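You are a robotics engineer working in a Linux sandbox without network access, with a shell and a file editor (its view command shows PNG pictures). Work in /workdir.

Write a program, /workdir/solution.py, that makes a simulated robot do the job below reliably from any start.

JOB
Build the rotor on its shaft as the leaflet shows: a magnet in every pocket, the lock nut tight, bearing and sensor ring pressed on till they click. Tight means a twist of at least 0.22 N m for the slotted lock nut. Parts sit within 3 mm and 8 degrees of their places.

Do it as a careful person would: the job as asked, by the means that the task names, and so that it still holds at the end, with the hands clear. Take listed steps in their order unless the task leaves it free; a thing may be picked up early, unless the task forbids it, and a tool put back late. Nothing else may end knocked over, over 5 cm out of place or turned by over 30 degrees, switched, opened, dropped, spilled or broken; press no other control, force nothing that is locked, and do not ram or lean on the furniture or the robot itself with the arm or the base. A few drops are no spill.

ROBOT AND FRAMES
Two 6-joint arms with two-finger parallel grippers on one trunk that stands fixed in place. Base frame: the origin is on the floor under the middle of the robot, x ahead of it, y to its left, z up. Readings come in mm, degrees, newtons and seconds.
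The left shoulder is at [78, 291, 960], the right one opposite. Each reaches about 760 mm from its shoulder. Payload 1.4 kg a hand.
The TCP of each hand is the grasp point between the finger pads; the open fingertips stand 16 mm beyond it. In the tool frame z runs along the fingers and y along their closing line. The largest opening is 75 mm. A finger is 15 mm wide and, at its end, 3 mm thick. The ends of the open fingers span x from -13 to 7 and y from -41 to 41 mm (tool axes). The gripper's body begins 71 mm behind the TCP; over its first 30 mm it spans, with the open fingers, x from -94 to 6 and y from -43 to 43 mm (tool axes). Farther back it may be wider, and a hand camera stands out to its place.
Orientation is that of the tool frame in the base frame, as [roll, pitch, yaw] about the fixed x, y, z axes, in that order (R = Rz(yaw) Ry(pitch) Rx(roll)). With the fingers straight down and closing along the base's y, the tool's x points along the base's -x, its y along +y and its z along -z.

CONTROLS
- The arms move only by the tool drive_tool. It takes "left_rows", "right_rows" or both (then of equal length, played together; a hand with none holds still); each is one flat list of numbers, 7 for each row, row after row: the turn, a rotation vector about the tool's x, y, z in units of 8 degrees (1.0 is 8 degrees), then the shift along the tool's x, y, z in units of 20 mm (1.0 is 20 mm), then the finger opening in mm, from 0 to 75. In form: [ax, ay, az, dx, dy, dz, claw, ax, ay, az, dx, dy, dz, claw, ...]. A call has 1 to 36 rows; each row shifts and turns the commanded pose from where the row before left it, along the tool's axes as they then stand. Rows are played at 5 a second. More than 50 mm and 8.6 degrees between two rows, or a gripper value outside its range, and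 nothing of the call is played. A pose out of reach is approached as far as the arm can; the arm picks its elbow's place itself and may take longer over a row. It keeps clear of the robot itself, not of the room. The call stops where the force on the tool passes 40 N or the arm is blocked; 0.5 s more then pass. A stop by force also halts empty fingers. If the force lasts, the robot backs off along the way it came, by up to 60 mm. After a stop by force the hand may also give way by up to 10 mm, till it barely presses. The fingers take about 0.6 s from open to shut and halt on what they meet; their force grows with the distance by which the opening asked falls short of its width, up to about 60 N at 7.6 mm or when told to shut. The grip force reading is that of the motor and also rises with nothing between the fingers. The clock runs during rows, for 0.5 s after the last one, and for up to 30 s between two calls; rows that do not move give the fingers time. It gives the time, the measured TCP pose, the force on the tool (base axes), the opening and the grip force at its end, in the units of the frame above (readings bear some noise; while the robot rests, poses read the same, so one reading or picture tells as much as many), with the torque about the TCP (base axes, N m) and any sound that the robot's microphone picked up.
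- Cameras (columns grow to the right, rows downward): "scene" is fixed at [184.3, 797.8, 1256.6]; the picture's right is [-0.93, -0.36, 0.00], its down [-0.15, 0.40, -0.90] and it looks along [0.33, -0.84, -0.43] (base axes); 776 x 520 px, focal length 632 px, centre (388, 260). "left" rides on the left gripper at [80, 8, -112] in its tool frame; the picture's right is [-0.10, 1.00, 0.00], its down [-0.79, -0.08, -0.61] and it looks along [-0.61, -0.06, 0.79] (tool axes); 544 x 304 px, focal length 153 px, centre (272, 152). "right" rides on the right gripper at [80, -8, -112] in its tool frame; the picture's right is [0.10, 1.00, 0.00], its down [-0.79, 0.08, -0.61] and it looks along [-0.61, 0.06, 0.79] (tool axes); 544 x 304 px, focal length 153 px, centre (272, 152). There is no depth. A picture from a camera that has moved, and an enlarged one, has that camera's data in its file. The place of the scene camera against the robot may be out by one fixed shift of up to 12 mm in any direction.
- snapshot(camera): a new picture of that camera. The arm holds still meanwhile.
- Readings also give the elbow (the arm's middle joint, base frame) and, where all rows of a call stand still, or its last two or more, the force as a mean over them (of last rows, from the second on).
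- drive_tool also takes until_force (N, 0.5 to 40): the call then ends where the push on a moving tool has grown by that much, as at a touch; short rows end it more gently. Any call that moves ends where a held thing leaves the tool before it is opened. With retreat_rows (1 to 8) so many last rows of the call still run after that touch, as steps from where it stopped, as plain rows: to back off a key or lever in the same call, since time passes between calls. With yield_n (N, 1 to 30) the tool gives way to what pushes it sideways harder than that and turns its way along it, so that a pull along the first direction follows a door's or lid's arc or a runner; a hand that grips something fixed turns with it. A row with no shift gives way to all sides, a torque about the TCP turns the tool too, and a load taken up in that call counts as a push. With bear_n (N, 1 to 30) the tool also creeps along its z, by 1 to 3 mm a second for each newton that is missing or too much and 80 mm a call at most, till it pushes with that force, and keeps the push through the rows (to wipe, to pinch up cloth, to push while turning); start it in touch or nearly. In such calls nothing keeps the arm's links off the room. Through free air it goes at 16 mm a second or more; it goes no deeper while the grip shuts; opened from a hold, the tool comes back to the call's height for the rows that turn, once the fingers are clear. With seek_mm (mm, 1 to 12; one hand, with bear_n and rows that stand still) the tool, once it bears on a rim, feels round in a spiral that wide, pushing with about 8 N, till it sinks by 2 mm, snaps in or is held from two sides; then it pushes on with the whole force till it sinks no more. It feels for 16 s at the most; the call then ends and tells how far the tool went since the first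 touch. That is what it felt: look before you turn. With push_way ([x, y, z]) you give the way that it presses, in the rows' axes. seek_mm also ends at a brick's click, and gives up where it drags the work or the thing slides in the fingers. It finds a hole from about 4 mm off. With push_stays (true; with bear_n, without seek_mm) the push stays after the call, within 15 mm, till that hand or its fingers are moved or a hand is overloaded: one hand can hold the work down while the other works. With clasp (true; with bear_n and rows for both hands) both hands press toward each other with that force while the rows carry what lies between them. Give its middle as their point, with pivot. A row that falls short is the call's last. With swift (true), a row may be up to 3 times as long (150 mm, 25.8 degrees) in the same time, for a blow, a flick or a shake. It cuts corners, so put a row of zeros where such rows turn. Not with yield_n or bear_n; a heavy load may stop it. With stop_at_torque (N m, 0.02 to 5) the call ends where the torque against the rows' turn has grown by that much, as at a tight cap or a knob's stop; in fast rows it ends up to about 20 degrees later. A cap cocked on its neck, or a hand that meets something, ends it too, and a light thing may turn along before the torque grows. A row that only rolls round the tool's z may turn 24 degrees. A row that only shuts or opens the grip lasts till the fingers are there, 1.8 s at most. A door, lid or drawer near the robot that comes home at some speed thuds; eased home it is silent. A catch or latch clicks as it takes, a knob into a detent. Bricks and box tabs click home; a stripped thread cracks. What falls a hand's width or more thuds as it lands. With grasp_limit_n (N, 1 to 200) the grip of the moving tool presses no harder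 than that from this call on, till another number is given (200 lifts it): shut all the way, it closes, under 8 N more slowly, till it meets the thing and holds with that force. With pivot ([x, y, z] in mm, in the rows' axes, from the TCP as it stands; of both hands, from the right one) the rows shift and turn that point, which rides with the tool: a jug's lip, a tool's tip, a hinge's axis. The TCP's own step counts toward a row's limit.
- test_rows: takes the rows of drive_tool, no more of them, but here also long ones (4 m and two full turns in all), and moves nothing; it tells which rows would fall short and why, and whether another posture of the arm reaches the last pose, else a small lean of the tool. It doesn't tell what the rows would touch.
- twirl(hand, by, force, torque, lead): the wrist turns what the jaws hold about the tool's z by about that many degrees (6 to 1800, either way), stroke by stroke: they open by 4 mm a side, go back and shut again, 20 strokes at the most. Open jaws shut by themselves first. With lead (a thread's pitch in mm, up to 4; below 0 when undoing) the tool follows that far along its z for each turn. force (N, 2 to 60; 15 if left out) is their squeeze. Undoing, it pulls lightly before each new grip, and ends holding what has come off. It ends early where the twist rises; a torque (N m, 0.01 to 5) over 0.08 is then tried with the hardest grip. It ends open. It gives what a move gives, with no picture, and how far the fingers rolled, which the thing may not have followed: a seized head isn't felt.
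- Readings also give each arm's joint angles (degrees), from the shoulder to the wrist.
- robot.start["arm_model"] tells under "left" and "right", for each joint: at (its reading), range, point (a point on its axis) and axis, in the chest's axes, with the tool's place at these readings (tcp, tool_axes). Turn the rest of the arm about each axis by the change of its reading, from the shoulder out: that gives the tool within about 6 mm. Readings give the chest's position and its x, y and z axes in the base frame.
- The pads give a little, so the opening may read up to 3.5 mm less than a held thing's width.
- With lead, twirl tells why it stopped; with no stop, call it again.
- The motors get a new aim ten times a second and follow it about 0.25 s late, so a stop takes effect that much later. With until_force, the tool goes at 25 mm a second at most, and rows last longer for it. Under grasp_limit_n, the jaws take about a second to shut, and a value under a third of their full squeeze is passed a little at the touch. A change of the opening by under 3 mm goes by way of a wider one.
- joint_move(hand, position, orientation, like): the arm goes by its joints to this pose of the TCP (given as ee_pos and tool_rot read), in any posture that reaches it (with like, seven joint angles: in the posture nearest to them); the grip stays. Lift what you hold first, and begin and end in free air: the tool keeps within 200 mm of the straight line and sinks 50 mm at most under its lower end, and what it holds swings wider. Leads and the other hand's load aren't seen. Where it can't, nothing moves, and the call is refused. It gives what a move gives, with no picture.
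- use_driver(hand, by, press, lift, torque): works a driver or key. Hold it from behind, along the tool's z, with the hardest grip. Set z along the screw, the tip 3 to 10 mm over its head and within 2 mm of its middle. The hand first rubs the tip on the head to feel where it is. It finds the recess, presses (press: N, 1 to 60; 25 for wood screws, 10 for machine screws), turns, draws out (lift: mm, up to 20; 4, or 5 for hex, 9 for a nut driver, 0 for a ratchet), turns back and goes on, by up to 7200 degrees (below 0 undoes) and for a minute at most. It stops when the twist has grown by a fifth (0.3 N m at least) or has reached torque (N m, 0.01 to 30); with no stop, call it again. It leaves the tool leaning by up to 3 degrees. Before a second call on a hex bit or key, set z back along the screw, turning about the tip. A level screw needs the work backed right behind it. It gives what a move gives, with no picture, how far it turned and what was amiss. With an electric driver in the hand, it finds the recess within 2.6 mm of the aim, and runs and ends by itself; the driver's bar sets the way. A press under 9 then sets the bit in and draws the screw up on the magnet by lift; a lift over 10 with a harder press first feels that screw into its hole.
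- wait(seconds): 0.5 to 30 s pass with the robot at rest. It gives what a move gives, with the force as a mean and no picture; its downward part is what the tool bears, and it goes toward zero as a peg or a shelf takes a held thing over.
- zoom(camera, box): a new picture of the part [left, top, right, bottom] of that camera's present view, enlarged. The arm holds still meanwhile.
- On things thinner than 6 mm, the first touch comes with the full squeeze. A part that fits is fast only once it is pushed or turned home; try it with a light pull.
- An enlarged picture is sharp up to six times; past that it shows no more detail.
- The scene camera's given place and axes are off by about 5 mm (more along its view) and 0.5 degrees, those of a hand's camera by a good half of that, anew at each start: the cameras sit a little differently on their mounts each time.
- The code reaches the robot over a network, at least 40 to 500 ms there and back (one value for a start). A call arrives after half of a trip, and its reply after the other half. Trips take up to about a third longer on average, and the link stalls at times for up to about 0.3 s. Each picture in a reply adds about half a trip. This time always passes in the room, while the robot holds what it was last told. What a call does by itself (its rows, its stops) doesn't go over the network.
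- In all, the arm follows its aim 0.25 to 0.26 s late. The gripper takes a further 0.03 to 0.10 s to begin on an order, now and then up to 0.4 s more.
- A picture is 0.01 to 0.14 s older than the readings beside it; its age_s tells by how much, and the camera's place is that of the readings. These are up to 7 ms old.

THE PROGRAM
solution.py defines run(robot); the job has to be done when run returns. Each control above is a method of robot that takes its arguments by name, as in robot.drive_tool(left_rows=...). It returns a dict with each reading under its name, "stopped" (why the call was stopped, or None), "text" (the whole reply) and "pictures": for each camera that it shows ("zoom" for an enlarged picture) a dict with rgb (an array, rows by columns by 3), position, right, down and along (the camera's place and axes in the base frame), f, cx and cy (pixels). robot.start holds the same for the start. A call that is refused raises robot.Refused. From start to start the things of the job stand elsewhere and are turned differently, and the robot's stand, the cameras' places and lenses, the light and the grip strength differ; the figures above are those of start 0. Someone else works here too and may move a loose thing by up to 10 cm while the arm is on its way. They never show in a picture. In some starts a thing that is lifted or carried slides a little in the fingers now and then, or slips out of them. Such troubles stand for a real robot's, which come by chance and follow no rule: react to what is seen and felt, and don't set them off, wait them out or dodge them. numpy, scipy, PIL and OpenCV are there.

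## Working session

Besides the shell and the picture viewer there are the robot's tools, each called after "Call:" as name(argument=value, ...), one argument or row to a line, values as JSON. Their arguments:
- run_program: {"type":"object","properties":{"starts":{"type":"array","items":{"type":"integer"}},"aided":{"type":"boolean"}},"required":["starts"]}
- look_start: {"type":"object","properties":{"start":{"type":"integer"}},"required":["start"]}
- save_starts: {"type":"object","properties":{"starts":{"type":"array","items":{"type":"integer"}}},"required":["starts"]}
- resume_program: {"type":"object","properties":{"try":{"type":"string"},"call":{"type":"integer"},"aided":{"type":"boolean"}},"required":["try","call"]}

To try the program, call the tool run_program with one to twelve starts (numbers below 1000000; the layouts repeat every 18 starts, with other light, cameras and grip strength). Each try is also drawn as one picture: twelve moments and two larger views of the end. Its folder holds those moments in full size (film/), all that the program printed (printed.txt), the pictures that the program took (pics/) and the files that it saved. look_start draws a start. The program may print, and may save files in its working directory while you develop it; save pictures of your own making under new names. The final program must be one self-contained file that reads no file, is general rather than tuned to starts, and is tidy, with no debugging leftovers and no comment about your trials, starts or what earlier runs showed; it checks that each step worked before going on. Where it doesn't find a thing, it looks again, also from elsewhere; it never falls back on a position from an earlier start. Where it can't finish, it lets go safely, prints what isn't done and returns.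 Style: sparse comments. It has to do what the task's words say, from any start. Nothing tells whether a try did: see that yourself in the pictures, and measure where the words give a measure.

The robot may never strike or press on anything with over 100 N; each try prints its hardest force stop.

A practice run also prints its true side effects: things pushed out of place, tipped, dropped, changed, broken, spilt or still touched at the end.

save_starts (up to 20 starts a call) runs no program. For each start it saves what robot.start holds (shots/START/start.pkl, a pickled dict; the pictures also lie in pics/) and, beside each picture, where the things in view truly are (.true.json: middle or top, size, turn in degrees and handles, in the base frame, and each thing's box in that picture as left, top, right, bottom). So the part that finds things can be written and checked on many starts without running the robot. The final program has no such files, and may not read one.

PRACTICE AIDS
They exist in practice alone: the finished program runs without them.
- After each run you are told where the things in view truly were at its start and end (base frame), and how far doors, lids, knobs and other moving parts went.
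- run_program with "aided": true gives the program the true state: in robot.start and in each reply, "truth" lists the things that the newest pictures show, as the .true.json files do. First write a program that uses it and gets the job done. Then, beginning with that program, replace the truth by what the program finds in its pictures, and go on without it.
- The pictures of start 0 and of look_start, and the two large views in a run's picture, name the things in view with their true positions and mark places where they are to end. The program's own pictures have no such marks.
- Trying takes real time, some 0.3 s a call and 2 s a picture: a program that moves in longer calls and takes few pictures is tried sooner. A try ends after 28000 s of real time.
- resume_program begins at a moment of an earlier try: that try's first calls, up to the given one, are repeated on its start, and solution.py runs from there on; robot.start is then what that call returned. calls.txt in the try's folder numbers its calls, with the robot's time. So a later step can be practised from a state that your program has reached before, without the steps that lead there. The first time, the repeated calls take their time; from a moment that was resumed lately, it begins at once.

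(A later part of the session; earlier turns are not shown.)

View /workdir/v/a.png

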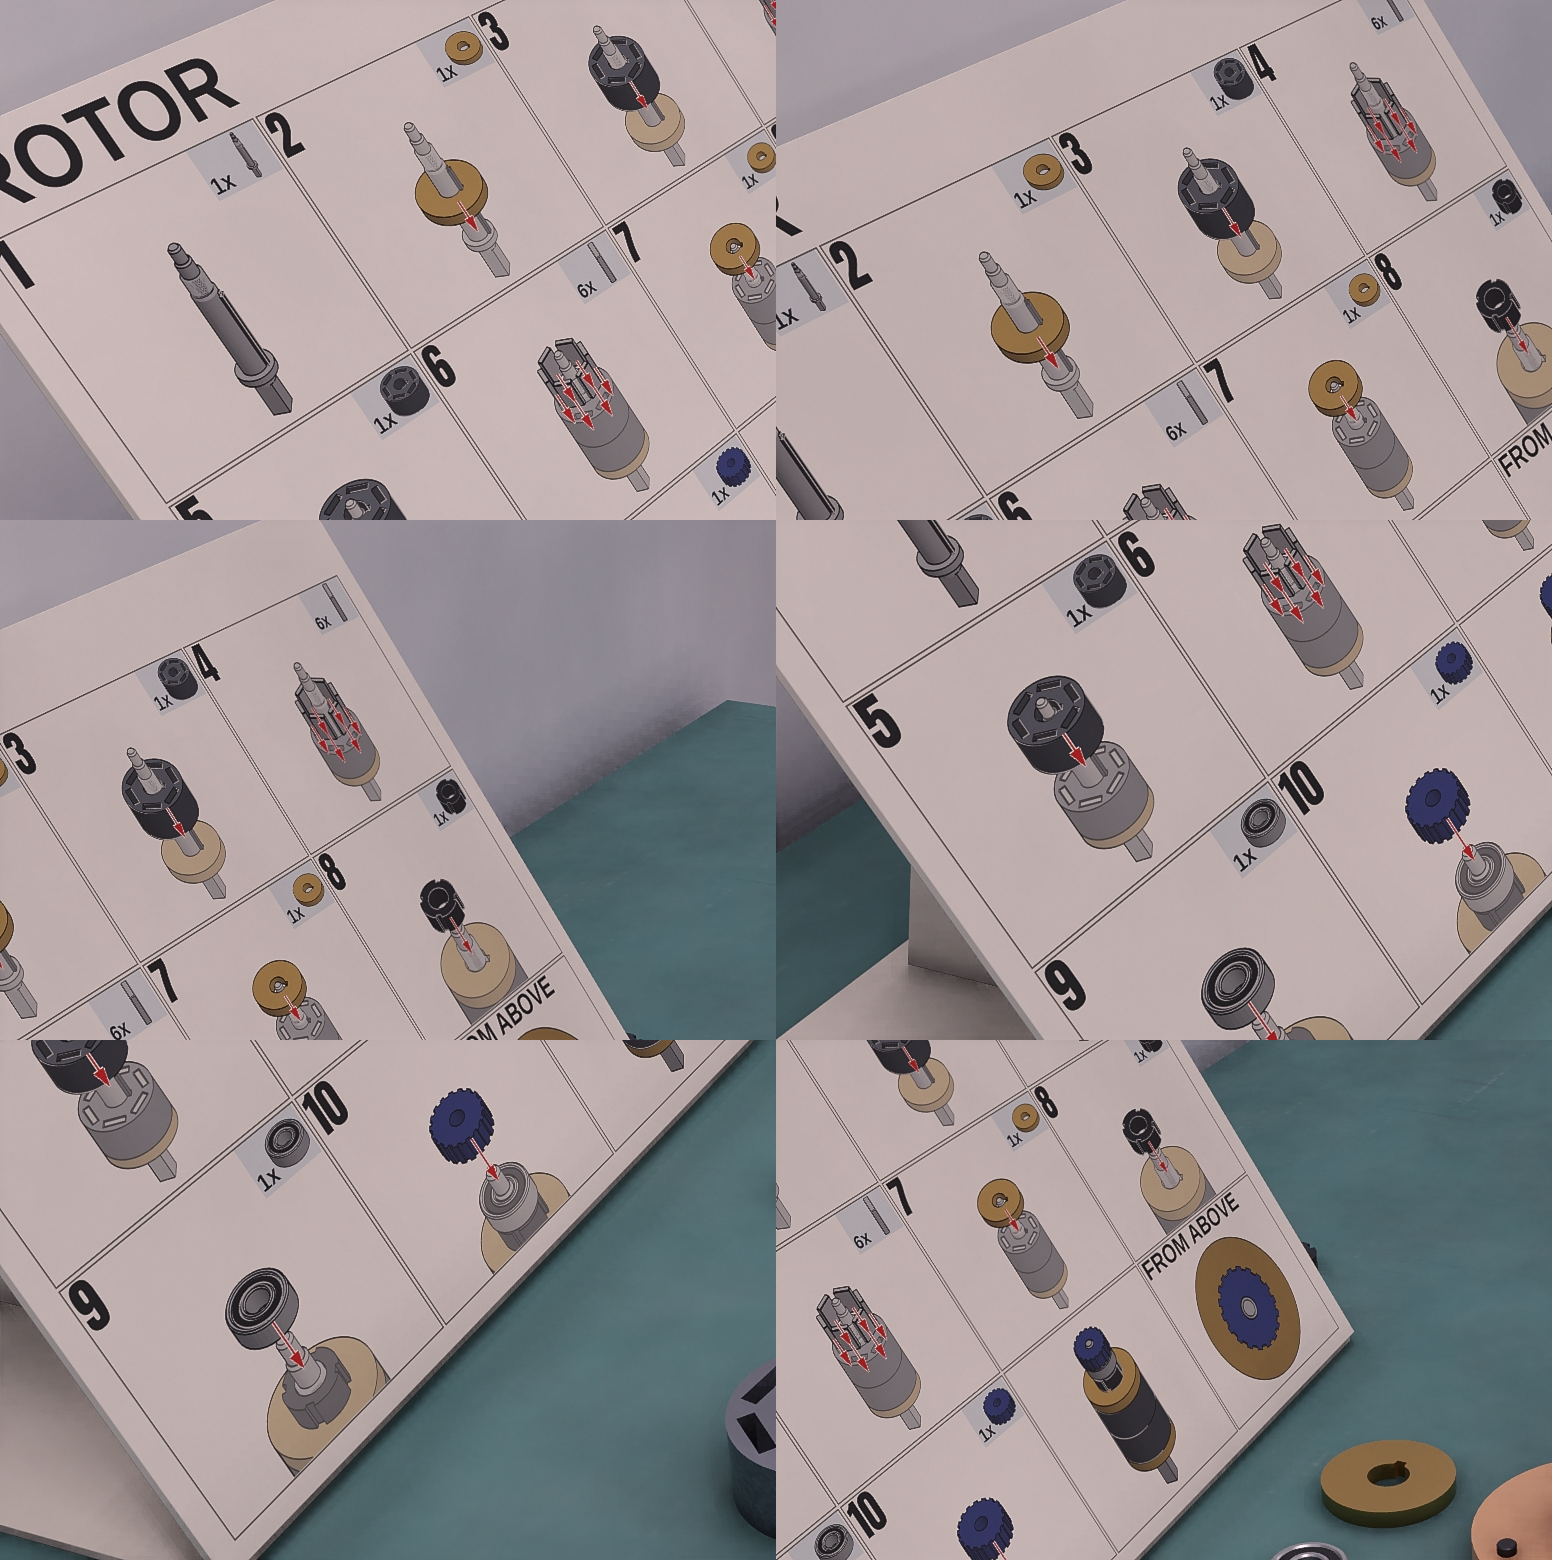

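View /workdir/v/b.png

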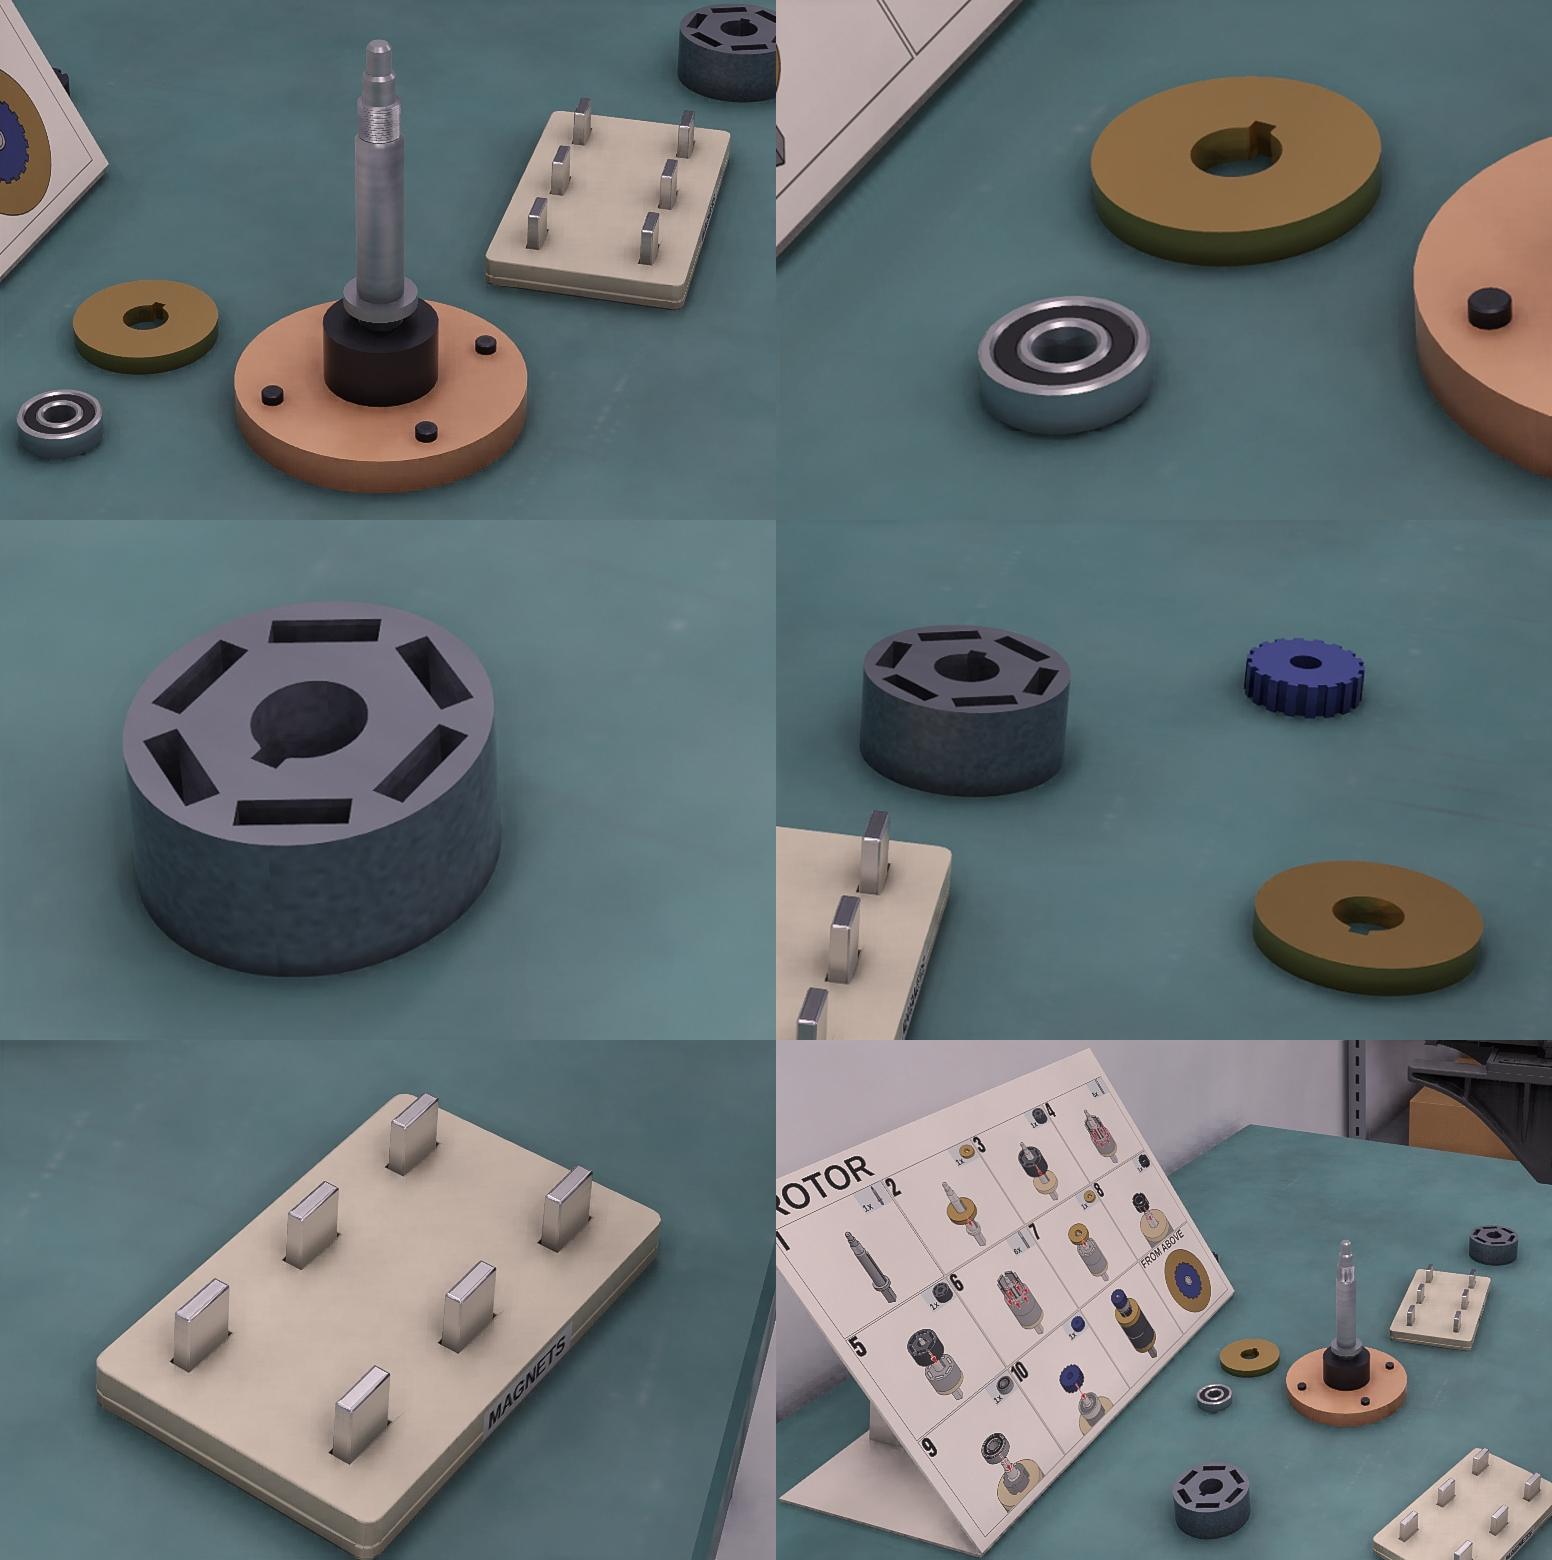

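```bash
cd /workdir; python3 -c "
import json
for i in range(18):
  seen={}
  for c in ('scene','left','right'):
    for t in json.load(open(f'shots/{i}/pics/000_{c}.true.json'))['things']: seen[(t['name'],tuple(t['centre']))]=t['yaw']
  out=[];mg={}
  for (n,c),y in sorted(seen.items()):
    if 'magnet' in n: mg.setdefault(y,[]).append(c)
    else: out.append('%s(%d,%d|%d)'%(n.split()[-1],c[0],c[1],y))
  for y,l in mg.items(): out.append('mag%d(%d,%d|%d)'%(len(l),sum(a[0] for a in l)/len(l),sum(a[1] for a in l)/len(l),y))
  print(i,' '.join(out))
"
cat > solution.py <<'EOF'
import numpy as np, time
def run(robot):
    def show(r):
        print({k:v for k,v in r.items() if k not in('pictures','truth','text')}, list(r.get('pictures',{})))
        print(r['text'])
    t=time.time()
    r=robot.drive_tool(left_rows=[0,0,0,0,0,0,40]); show(r); print(time.time()-t)
    t=time.time()
    r=robot.wait(seconds=0.5); show(r); print(time.time()-t)
    t=time.time()
    r=robot.snapshot(camera='left'); show(r); print(time.time()-t)
    t=time.time()
    r=robot.zoom(camera='left',box=[200,110,340,190]); show(r); print(time.time()-t)
    t=time.time()
    r=robot.test_rows(left_rows=[0,0,0,-5,0,0,40,0,0,0,-20,0,0,40]); show(r); print(time.time()-t)
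    t=time.time()
    r=robot.joint_move(hand='left',position=[350,150,980],orientation=[180,0,180]); show(r); print(time.time()-t)
    t=time.time()
    r=robot.drive_tool(left_rows=[0,0,0,0,0,0.5,40]*3,until_force=10); show(r); print(time.time()-t)
EOF
```

```text
0 disc(301,-160|87) disc(587,90|-92) stack(427,-228|-92) stack(512,292|83) mag6(321,230|-18) mag6(441,-72|7)
1 disc(328,-216|120) disc(519,290|81) stack(491,-112|-104) stack(505,190|72) mag6(341,95|19) mag6(472,-249|3)
2 disc(505,477|-70) disc(580,-76|-178) stack(392,134|71) stack(545,281|-167) bearing(325,252|-152) nut(748,-154|20) mag4(435,284|-8) mag6(448,-117|5)
3 disc(360,43|133) disc(495,206|-170) stack(411,492|11) stack(469,-241|-106) mag6(341,240|37) mag6(414,-109|-16)
4 disc(412,336|146) disc(524,-189|-140) stack(439,84|82) stack(585,122|75) mag6(387,-118|-9) mag6(567,262|36)
5 disc(591,152|30) disc(638,-260|25) stack(378,-175|26) stack(686,-100|-161) mag6(446,132|-35) mag6(475,-335|14)
6 disc(415,123|3) disc(694,-216|151) stack(551,-302|36) stack(612,-23|-99) mag12(539,23|-11)
7 disc(368,-418|124) disc(622,77|114) stack(420,-60|3) stack(614,-259|155) mag6(379,-272|-30) mag6(497,121|-15)
8 disc(463,-458|-33) disc(622,121|-147) stack(294,-123|156) stack(384,18|-105) mag6(380,169|6) mag6(417,-239|15)
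9 disc(534,-140|71) disc(552,304|51) stack(365,-14|68) stack(579,54|-74) mag6(421,170|8) mag6(426,-178|3)
10 disc(472,287|-76) disc(696,-442|-166) stack(562,216|18) stack(629,-313|39) mag6(446,81|-14) mag6(495,-314|18)
11 disc(393,431|40) disc(499,-308|35) stack(385,83|-45) stack(518,-38|-32) mag6(392,-120|-4) mag6(427,257|-32)
12 disc(474,54|91) disc(690,-263|-5) stack(590,185|59) stack(698,353|-28) mag6(507,-70|-17) mag6(508,315|-4)
13 disc(357,338|77) disc(533,-396|-6) stack(394,-30|-39) stack(664,131|20) mag6(481,-222|5) mag6(534,222|29)
14 disc(403,111|147) disc(590,1|123) stack(335,275|90) stack(458,556|75) mag6(448,-84|35) mag6(484,348|-21)
15 disc(489,-92|-41) disc(524,172|-15) stack(331,-61|-15) stack(366,22|175) mag6(385,249|-15) mag6(380,-182|1)
16 disc(358,327|38) disc(613,19|-117) stack(366,23|127) stack(672,-422|-87) mag6(451,-170|-7) mag6(563,240|29)
17 disc(655,238|129) disc(665,-131|-101) stack(405,-73|12) stack(640,-2|64) mag6(511,-243|23) mag6(527,207|11)
```

Call:
run_program(
  starts=[1],
)

```text
start 1: the program ran to its end; ended at 6 s after 7 calls; force stops 0; side effects: none; picture: runs/004_start1/film.png
truly, at the start (base frame, mm): balance disc middle [519.0, 290.0, 744.0], turned 81.0 degrees; lamination stack middle [505.0, 190.0, 753.0], turned 72.0 degrees; magnet blank middle [303.0, 133.0, 756.0], turned 19.0 degrees; magnet blank middle [318.0, 87.0, 756.0], turned 19.0 degrees; magnet blank middle [334.0, 42.0, 756.0], turned 19.0 degrees; magnet blank middle [348.0, 148.0, 756.0], turned 19.0 degrees; magnet blank middle [364.0, 103.0, 756.0], turned 19.0 degrees; magnet blank middle [380.0, 58.0, 756.0], turned 19.0 degrees; lamination stack middle [491.0, -112.0, 753.0], turned -104.0 degrees; magnet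 blank middle [447.0, -202.0, 756.0], turned 3.0 degrees; magnet blank middle [449.0, -250.0, 756.0], turned 3.0 degrees; magnet blank middle [451.0, -298.0, 756.0], turned 3.0 degrees; magnet blank middle [494.0, -200.0, 756.0], turned 3.0 degrees; magnet blank middle [497.0, -248.0, 756.0], turned 3.0 degrees; magnet blank middle [499.0, -296.0, 756.0], turned 3.0 degrees; balance disc middle [328.0, -216.0, 744.0], turned 120.0 degrees
truly, at the end (base frame, mm): balance disc middle [519.0, 290.0, 744.0], turned 81.0 degrees; lamination stack middle [505.0, 190.0, 753.0], turned 72.0 degrees; magnet blank middle [303.0, 133.0, 756.0], turned 19.0 degrees; magnet blank middle [318.0, 87.0, 756.0], turned 19.0 degrees; magnet blank middle [334.0, 42.0, 756.0], turned 19.0 degrees; magnet blank middle [348.0, 148.0, 756.0], turned 19.0 degrees; magnet blank middle [364.0, 103.0, 756.0], turned 19.0 degrees; magnet blank middle [380.0, 58.0, 756.0], turned 19.0 degrees; lamination stack middle [491.0, -112.0, 753.0], turned -104.0 degrees; magnet blank middle [447.0, -202.0, 756.0], turned 3.0 degrees; magnet blank middle [449.0, -250.0, 756.0], turned 3.0 degrees; magnet blank middle [451.0, -298.0, 756.0], turned 3.0 degrees; magnet blank middle [494.0, -200.0, 756.0], turned 3.0 degrees; magnet blank middle [497.0, -248.0, 756.0], turned 3.0 degrees; magnet blank middle [499.0, -296.0, 756.0], turned 3.0 degrees; balance disc middle [328.0, -216.0, 744.0], turned 120.0 degrees
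'right_elbow': [98.4, -281.2, 1224.8], 'chest position': [0.1, 0.2, 960.0], 'chest axes': [[1.0, 0.0, 0.0], [0.0, 1.0, -0.0001], [0.0, 0.0001, 1.0]]} []
time_s: 4.2
left_ee_pos: [341.4, 153.1, 977.4]
left_tool_rot: [178.9, -1.6, -177.8]
left_contact_force: [-2.3, 1.0, -2.4]
left_ft_torque: [-0.01, 0.07, 0.01]
left_gripper_width: 40.2
left_gripper_force: 0.0
left_joint angles: [24.2, 20.4, 0.0, 81.3, 80.2, 90.3, 26.4]
left_elbow: [161.8, 255.1, 1205.2]
right_ee_pos: [280.3, -179.7, 1026.1]
right_tool_rot: [179.2, -0.2, -179.4]
right_contact_force: [0.5, -0.8, 0.6]
right_ft_torque: [-0.01, -0.01, -0.05]
right_gripper_width: 74.9
right_gripper_force: 0.0
right_joint angles: [24.1, 4.7, 0.0, 89.2, 85.9, 89.2, 23.5]
right_elbow: [98.4, -281.2, 1224.8]
chest position: [0.1, 0.2, 960.0]
chest axes: [[1.0, 0.0, 0.0], [0.0, 1.0, -0.0001], [0.0, 0.0001, 1.0]]
0.8942980766296387
{'stopped': None, 'time_s': 6.1, 'left_ee_pos': [349.0, 151.2, 955.6], 'left_tool_rot': [179.8, 0.2, -179.4], 'left_contact_force': [0.8, -0.4, 1.1], 'left_ft_torque': [0.01, 0.0, 0.02], 'left_gripper_width': 40.2, 'left_gripper_force': 0.1, 'left_joint angles': [24.1, 20.4, 0.0, 85.9, 73.6, 90.3, 24.7], 'left_elbow': [161.8, 255.1, 1205.2], 'right_ee_pos': [280.3, -179.7, 1026.1], 'right_tool_rot': [179.2, -0.2, -179.4], 'right_contact_force': [-0.2, -0.6, 0.0], 'right_ft_torque': [0.01, 0.01, -0.01], 'right_gripper_width': 74.9, 'right_gripper_force': 0.1, 'right_joint angles': [24.1, 4.7, 0.0, 89.2, 85.9, 89.2, 23.5], 'right_elbow': [98.4, -281.2, 1224.8], "left joints allow a turn about the tool's z of": [150.0, -90.0], 'chest position': [0.1, 0.1, 960.0], 'chest axes': [[1.0, 0.0, 0.0], [0.0, 1.0, 0.0], [0.0, 0.0, 1.0]]} []
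time_s: 6.1
left_ee_pos: [349.0, 151.2, 955.6]
left_tool_rot: [179.8, 0.2, -179.4]
left_contact_force: [0.8, -0.4, 1.1]
left_ft_torque: [0.01, 0.0, 0.02]
left_gripper_width: 40.2
left_gripper_force: 0.1
left_joint angles: [24.1, 20.4, 0.0, 85.9, 73.6, 90.3, 24.7]
left_elbow: [161.8, 255.1, 1205.2]
right_ee_pos: [280.3, -179.7, 1026.1]
right_tool_rot: [179.2, -0.2, -179.4]
right_contact_force: [-0.2, -0.6, 0.0]
right_ft_torque: [0.01, 0.01, -0.01]
right_gripper_width: 74.9
right_gripper_force: 0.1
right_joint angles: [24.1, 4.7, 0.0, 89.2, 85.9, 89.2, 23.5]
right_elbow: [98.4, -281.2, 1224.8]
left joints allow a turn about the tool's z of: [150.0, -90.0]
chest position: [0.1, 0.1, 960.0]
chest axes: [[1.0, 0.0, 0.0], [0.0, 1.0, 0.0], [0.0, 0.0, 1.0]]
1.476888656616211
```

```bash
cd /workdir; grep -v "^right_\|^chest\|^{\|elbow" runs/004_start1/printed.txt | cut -c1-250 | head -70; grep -o "\] *\[.*\]$\|} \[.*\]$" runs/004_start1/printed.txt | cut -c1-60; ls runs/004_start1/pics; cat runs/004_start1/calls.txt
```

```text
time_s: 1.0
left_ee_pos: [253.8, 104.4, 1027.1]
left_tool_rot: [-179.9, 0.6, 179.2]
left_contact_force: [0.0, 0.3, -0.6]
left_mean force: [0.31, -0.24, 0.02]
left_ft_torque: [-0.03, -0.02, 0.0]
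left_gripper_width: 40.2
left_gripper_force: 0.1
left_joint angles: [39.7, 8.3, 0.0, 84.9, 86.3, 90.3, 38.9]
left joints allow a turn about the tool's z of: [170.0, -80.0]
0.7451558113098145
time_s: 2.2
left_ee_pos: [253.8, 104.4, 1027.1]
left_tool_rot: [-179.9, 0.6, 179.2]
left_contact_force: [0.0, 0.2, 1.1]
left_mean force: [-0.01, -0.3, -0.07]
left_ft_torque: [0.0, 0.01, -0.01]
left_gripper_width: 40.2
left_gripper_force: 0.0
left_joint angles: [39.7, 8.3, 0.0, 84.9, 86.3, 90.3, 38.9]
0.7566053867340088
taken
0.8166539669036865
3.80 times; it has an f, cx and cy of its own
0.7588987350463867
left hand would fall short: row 1, 2 (row 1: joint 4 at its end (1 is at the shoulder); short by 58.0 mm and 0.0 degrees; no clear posture reaches the last pose from here)
0.47045207023620605
time_s: 4.2
left_ee_pos: [341.4, 153.1, 977.4]
left_tool_rot: [178.9, -1.6, -177.8]
left_contact_force: [-2.3, 1.0, -2.4]
left_ft_torque: [-0.01, 0.07, 0.01]
left_gripper_width: 40.2
left_gripper_force: 0.0
left_joint angles: [24.2, 20.4, 0.0, 81.3, 80.2, 90.3, 26.4]
0.8942980766296387
time_s: 6.1
left_ee_pos: [349.0, 151.2, 955.6]
left_tool_rot: [179.8, 0.2, -179.4]
left_contact_force: [0.8, -0.4, 1.1]
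left_ft_torque: [0.01, 0.0, 0.02]
left_gripper_width: 40.2
left_gripper_force: 0.1
left_joint angles: [24.1, 20.4, 0.0, 85.9, 73.6, 90.3, 24.7]
left joints allow a turn about the tool's z of: [150.0, -90.0]
1.476888656616211
} []
} []
} ['left']
} ['zoom']
} []
} []
} []
000_left.json
000_left.png
000_right.json
000_right.png
000_scene.json
000_scene.png
003_left.json
003_left.png
004_zoom.json
004_zoom.png
1 1.0 s drive_tool
2 2.2 s wait
3 2.5 s snapshot
4 2.8 s zoom
5 3.1 s test_rows
6 4.2 s joint_move
7 6.1 s drive_tool
```

```bash
cd /workdir; mkdir -p dev
cat > dev/base.py <<'EOF'
import numpy as np, pickle, cv2
from scipy.spatial.transform import Rotation as Rot
def rpy(a): return Rot.from_euler('xyz',a,degrees=True).as_matrix()
def T(R=np.eye(3),p=(0,0,0)):
    M=np.eye(4);M[:3,:3]=R;M[:3,3]=p;return M
def rv(v): return Rot.from_rotvec(v,degrees=True).as_matrix()
def vec(R): return Rot.from_matrix(R).as_rotvec(degrees=True)
inv=np.linalg.inv
DOWN=rpy([180,0,180])
def down(yaw=0,tilt=0): return rv([0,0,yaw])@DOWN@rv([0,tilt,0])
def camT(p): return T(np.array([p['right'],p['down'],p['along']]).T,p['position'])
def proj(p,X):
    x=(np.asarray(X,float)-p['position'])@camT(p)[:3,:3]
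    return x[...,:2]/x[...,2:]*p['f']+[p['cx'],p['cy']]
def back(p,uv,z):
    d=camT(p)[:3,:3]@[(uv[0]-p['cx'])/p['f'],(uv[1]-p['cy'])/p['f'],1]
    return p['position']+d*(z-p['position'][2])/d[2]
def pose(r,h): return T(rpy(r[h+'_tool_rot']),r[h+'_ee_pos'])
class Rec:
    def __init__(s,robot):
        s.r=robot;s.log=[];s.last=robot.start;s.cmd={h:pose(robot.start,h) for h in('left','right')};s.w={'left':75,'right':75}
        s.log.append(('start',{},{k:v for k,v in robot.start.items() if k!='pictures'}))
    def call(s,n,**k):
        r=getattr(s.r,n)(**k)
        if 'left_ee_pos' in r: s.last=r
        e={a:b for a,b in r.items() if a not in('pictures',)}
        if r.get('pictures'):
            e['pic']={a:b for a,b in list(r['pictures'].values())[0].items() if a!='rgb'}
            e['last']={a:b for a,b in s.last.items() if a not in('pictures','text','truth','arm_model')}
        e['cmd']={h:v.copy() for h,v in s.cmd.items()}
        s.log.append((n,k,e));return r
    def jm(s,h,M):
        s.cmd[h]=M.copy()
        return s.call('joint_move',hand=h,position=list(map(float,M[:3,3])),orientation=list(map(float,Rot.from_matrix(M[:3,:3]).as_euler('xyz',degrees=True))))
    def go(s,h,M,w=None,step=30,hold=0,**k):
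        if w is not None:s.w[h]=w
        A=s.cmd[h];D=inv(A)@M;v=vec(D[:3,:3])
        n=int(max(1,np.ceil(np.linalg.norm(D[:3,3])/step),np.ceil(np.linalg.norm(v)/8)))
        rows=[];P=A
        for i in range(1,n+1):
            Q=A@T(rv(v*i/n),D[:3,3]*i/n);d=inv(P)@Q;P=Q
            rows+=list(vec(d[:3,:3])/8)+list(d[:3,3]/20)+[s.w[h]]
        rows+=[0,0,0,0,0,0,s.w[h]]*hold
        s.cmd[h]=M.copy()
        return s.call('drive_tool',**{h+'_rows':[float(x) for x in rows]},**k)
    def zoom(s,cam,c,k):
        W,H=(776,520) if cam=='scene' else (544,304)
        w,h=W/k/2,H/k/2;x=min(max(c[0],w),W-w);y=min(max(c[1],h),H-h)
        return s.call('zoom',camera=cam,box=[float(x-w),float(y-h),float(x+w),float(y+h)])['pictures']['zoom']
    def snap(s,cam): return s.call('snapshot',camera=cam)['pictures'][cam]
    def save(s): pickle.dump(s.log,open('log.pkl','wb'))
EOF
python3 -c "
import sys;sys.path.insert(0,'dev')
from base import *
import json
p={k:np.array(v) if isinstance(v,list) else v for k,v in json.load(open('runs/003_start0/pics/008_zoom.json')).items()}
print(back(p,(1236-776,153),748))
p={k:np.array(v) if isinstance(v,list) else v for k,v in json.load(open('runs/003_start0/pics/007_zoom.json')).items()}
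c=back(p,(381,380),754);print(c,back(p,(235,380),754),back(p,(528,380),754),back(p,(146,318),748))
for z in (740,754,780,800,870,880,890,900,910): print(z,proj(p,[c[0],c[1],z]))
"
cat > solution.py <<'EOF'
import sys,os;sys.path.insert(0,'/workdir/dev')
from base import *
def run(robot):
    R=Rec(robot);print(os.getcwd())
    R.jm('left',T(down(0),[330,200,950]));R.go('left',R.cmd['left'],w=75)
    R.zoom('scene',(480,200),2.5)
    R.jm('left',T(down(-70),[380,200,930]));R.go('left',R.cmd['left'],w=17,hold=3)
    R.zoom('scene',(440,220),2.5)
    R.snap('left');R.zoom('left',(272,152),2.5)
    R.go('left',R.cmd['left'],w=75,hold=3)
    R.snap('left');R.zoom('left',(272,152),2.5)
    R.jm('left',T(down(70),[380,200,930]));R.go('left',R.cmd['left'],w=17,hold=3)
    R.zoom('scene',(440,220),2.5)
    R.save()
EOF
```

```text
[508.4568283  -64.10094938 748.        ]
[686.92919814 112.38803254 754.        ] [746.39959404 135.5405807  754.        ] [627.05147075  89.07690527 754.        ] [825.30529684  96.84202498 748.        ]
740 [384.09299438 407.22336558]
754 [380.98271191 379.91108291]
780 [375.1025292  328.27551148]
800 [370.48485688 287.72640609]
870 [353.64101486 139.81579684]
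880 [351.1440704 117.8894112]
890 [348.62348993  95.75547095]
900 [346.07893624  73.41101501]
910 [343.51006569  50.85302572]
```

Call:
run_program(
  starts=[0],
)

```text
start 0: the program ran to its end; ended at 11 s after 14 calls; force stops 0; side effects: none; picture: runs/005_start0/film.png
truly, at the start (base frame, mm): balance disc middle [587.0, 90.0, 744.0], turned -92.0 degrees; lamination stack middle [512.0, 292.0, 753.0], turned 83.0 degrees; magnet blank middle [313.0, 284.0, 756.0], turned -18.0 degrees; magnet blank middle [299.0, 238.0, 756.0], turned -18.0 degrees; magnet blank middle [284.0, 192.0, 756.0], turned -18.0 degrees; magnet blank middle [359.0, 269.0, 756.0], turned -18.0 degrees; magnet blank middle [344.0, 224.0, 756.0], turned -18.0 degrees; magnet blank middle [330.0, 178.0, 756.0], turned -18.0 degrees; lamination stack middle [427.0, -228.0, 753.0], turned -92.0 degrees; magnet blank middle [412.0, -28.0, 756.0], turned 7.0 degrees; magnet blank middle [418.0, -75.0, 756.0], turned 7.0 degrees; magnet blank middle [424.0, -123.0, 756.0], turned 7.0 degrees; magnet blank middle [460.0, -22.0, 756.0], turned 7.0 degrees; magnet blank middle [465.0, -69.0, 756.0], turned 7.0 degrees; magnet blank middle [471.0, -117.0, 756.0], turned 7.0 degrees; balance disc middle [301.0, -160.0, 744.0], turned 87.0 degrees
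truly, at the end (base frame, mm): balance disc middle [587.0, 90.0, 744.0], turned -92.0 degrees; lamination stack middle [512.0, 292.0, 753.0], turned 83.0 degrees; magnet blank middle [313.0, 284.0, 756.0], turned -18.0 degrees; magnet blank middle [299.0, 238.0, 756.0], turned -18.0 degrees; magnet blank middle [284.0, 192.0, 756.0], turned -18.0 degrees; magnet blank middle [359.0, 269.0, 756.0], turned -18.0 degrees; magnet blank middle [344.0, 224.0, 756.0], turned -18.0 degrees; magnet blank middle [330.0, 178.0, 756.0], turned -18.0 degrees; lamination stack middle [427.0, -228.0, 753.0], turned -92.0 degrees; magnet blank middle [412.0, -28.0, 756.0], turned 7.0 degrees; magnet blank middle [418.0, -75.0, 756.0], turned 7.0 degrees; magnet blank middle [424.0, -123.0, 756.0], turned 7.0 degrees; magnet blank middle [460.0, -22.0, 756.0], turned 7.0 degrees; magnet blank middle [465.0, -69.0, 756.0], turned 7.0 degrees; balance disc middle [301.0, -160.0, 744.0], turned 87.0 degrees; slotted lock nut middle [733.0, -74.0, 745.0], turned 62.0 degrees
/workdir/runs/005_start0
```

```bash
cd /workdir; cat >> dev/base.py <<'EOF'
def load(run,n):
    import json,glob
    from PIL import Image
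    f=glob.glob(f'/workdir/runs/{run}*/pics/{n:03d}_*.png' if isinstance(n,int) else f'/workdir/runs/{run}*/pics/{n}.png')[0]
    p={k:np.array(v) if isinstance(v,list) else v for k,v in json.load(open(f[:-3]+'json')).items()}
    p['rgb']=np.array(Image.open(f).convert('RGB'));return p
def sheet(ims,cols,name,scale=1):
    from PIL import Image
    h=max(i.shape[0] for i in ims);w=max(i.shape[1] for i in ims);rows=(len(ims)+cols-1)//cols
    m=np.zeros((rows*h,cols*w,3),np.uint8)
    for k,i in enumerate(ims): m[k//cols*h:k//cols*h+i.shape[0],k%cols*w:k%cols*w+i.shape[1]]=i
    if scale!=1:m=cv2.resize(m,None,fx=scale,fy=scale,interpolation=cv2.INTER_AREA if scale<1 else cv2.INTER_CUBIC)
    Image.fromarray(m).save('/workdir/v/'+name+'.png')
EOF
python3 -c "
import sys;sys.path.insert(0,'dev')
from base import *
np.set_printoptions(precision=1,suppress=True)
print(back(load('003',9),(1236-776,153),748))
p=load('003',8)
c=back(p,(381,380),754);print(c,back(p,(235,380),754),back(p,(528,380),754),back(p,(146,318),748))
for z in (740,754,780,800,870,880,890,900,910): print(z,proj(p,[c[0],c[1],z]))
sheet([load('005',i)['rgb'] for i in (3,6,14)],3,'a',0.8)
sheet([load('005',i)['rgb'] for i in (7,8,10,11)],2,'b',1.3)
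"
```

```text
[576.7 107.  748. ]
[470.  120.9 754. ] [521.  140.7 754. ] [418.7 100.9 754. ] [576.5 106.9 748. ]
740 [381.4 410.9]
754 [381.  379.9]
780 [380.3 321.1]
800 [379.8 274.9]
870 [377.7 105.6]
880 [377.4  80.4]
890 [377.1  54.9]
900 [376.8  29.2]
910 [376.5   3.2]Traceback (most recent call last):
  File "<string>", line 9, in <module>
    sheet([load('005',i)['rgb'] for i in (3,6,14)],3,'a',0.8)
           ~~~~^^^^^^^^^
  File "/workdir/dev/base.py", line 55, in load
    f=glob.glob(f'/workdir/runs/{run}*/pics/{n:03d}_*.png' if isinstance(n,int) else f'/workdir/runs/{run}*/pics/{n}.png')[0]
      ~~~~~~~~~~~~~~~~~~~~~~~~~~~~~~~~~~~~~~~~~~~~~~~~~~~~~~~~~~~~~~~~~~~~~~~~~~~~~~~~~~~~~~~~~~~~~~~~~~~~~~~~~~~~~~~~~~~~^^^
IndexError: list index out of range
```

View /workdir/v/a.png

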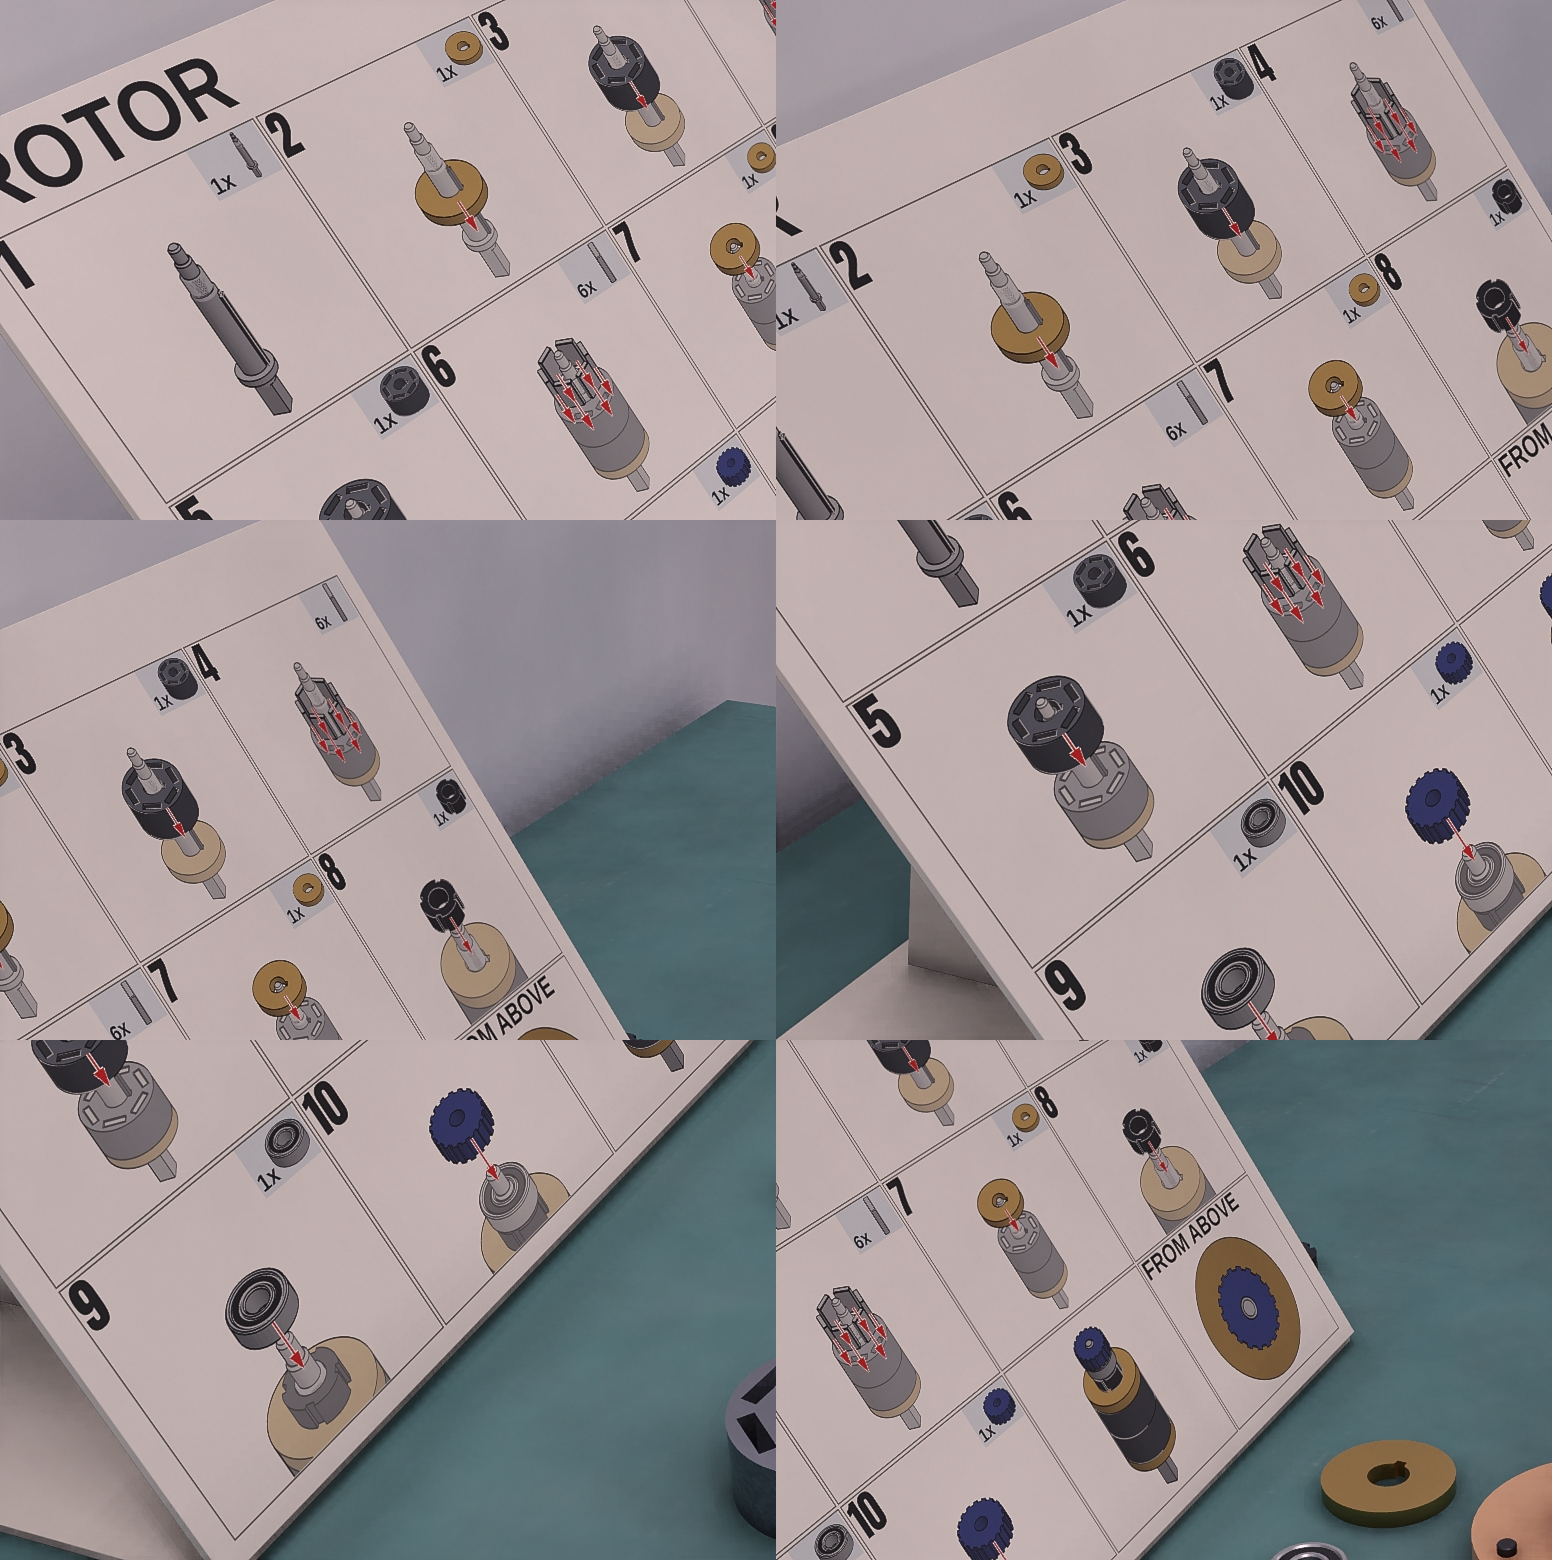

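View /workdir/v/b.png

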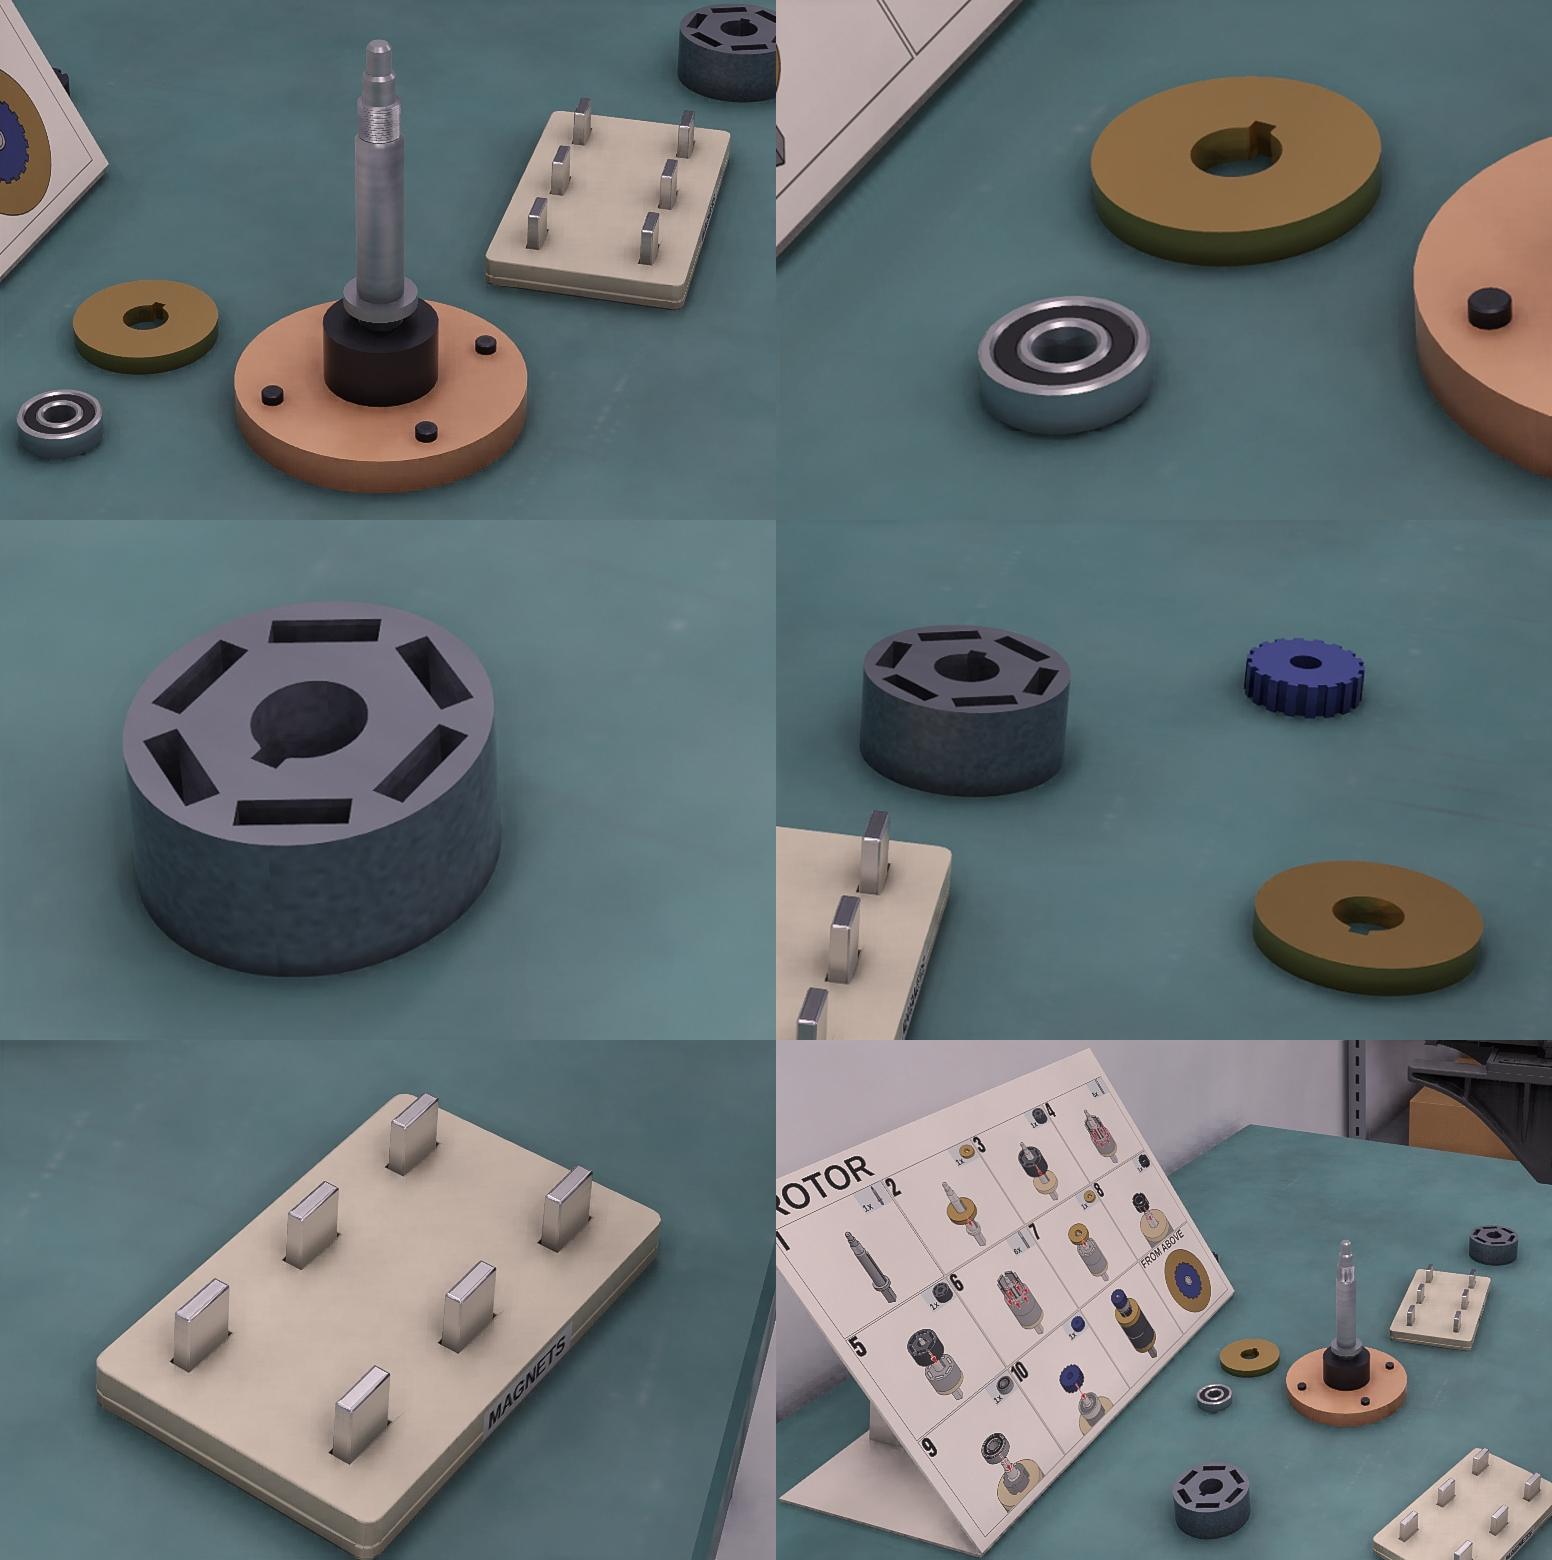

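```bash
cd /workdir; ls runs/005_start0/pics | grep png | tr '\n' ' '; cat >> dev/base.py <<'EOF'
def nums(run):
    import glob,os
    return [int(os.path.basename(f)[:3]) for f in sorted(glob.glob(f'/workdir/runs/{run}*/pics/*.png')) if not os.path.basename(f).startswith('000')]
EOF
rm v/a.png v/b.png; python3 -c "
import sys;sys.path.insert(0,'dev')
from base import *
ims=[load('005',i)['rgb'] for i in nums('005')]
sheet([i for i in ims if i.shape[0]==520],3,'a',0.75)
sheet([i for i in ims if i.shape[0]!=520],2,'b',1.2)
"
```

```text
000_left.png 000_right.png 000_scene.png 003_zoom.png 006_zoom.png 008_left.png 009_zoom.png 011_left.png 012_zoom.png 016_zoom.png 
```

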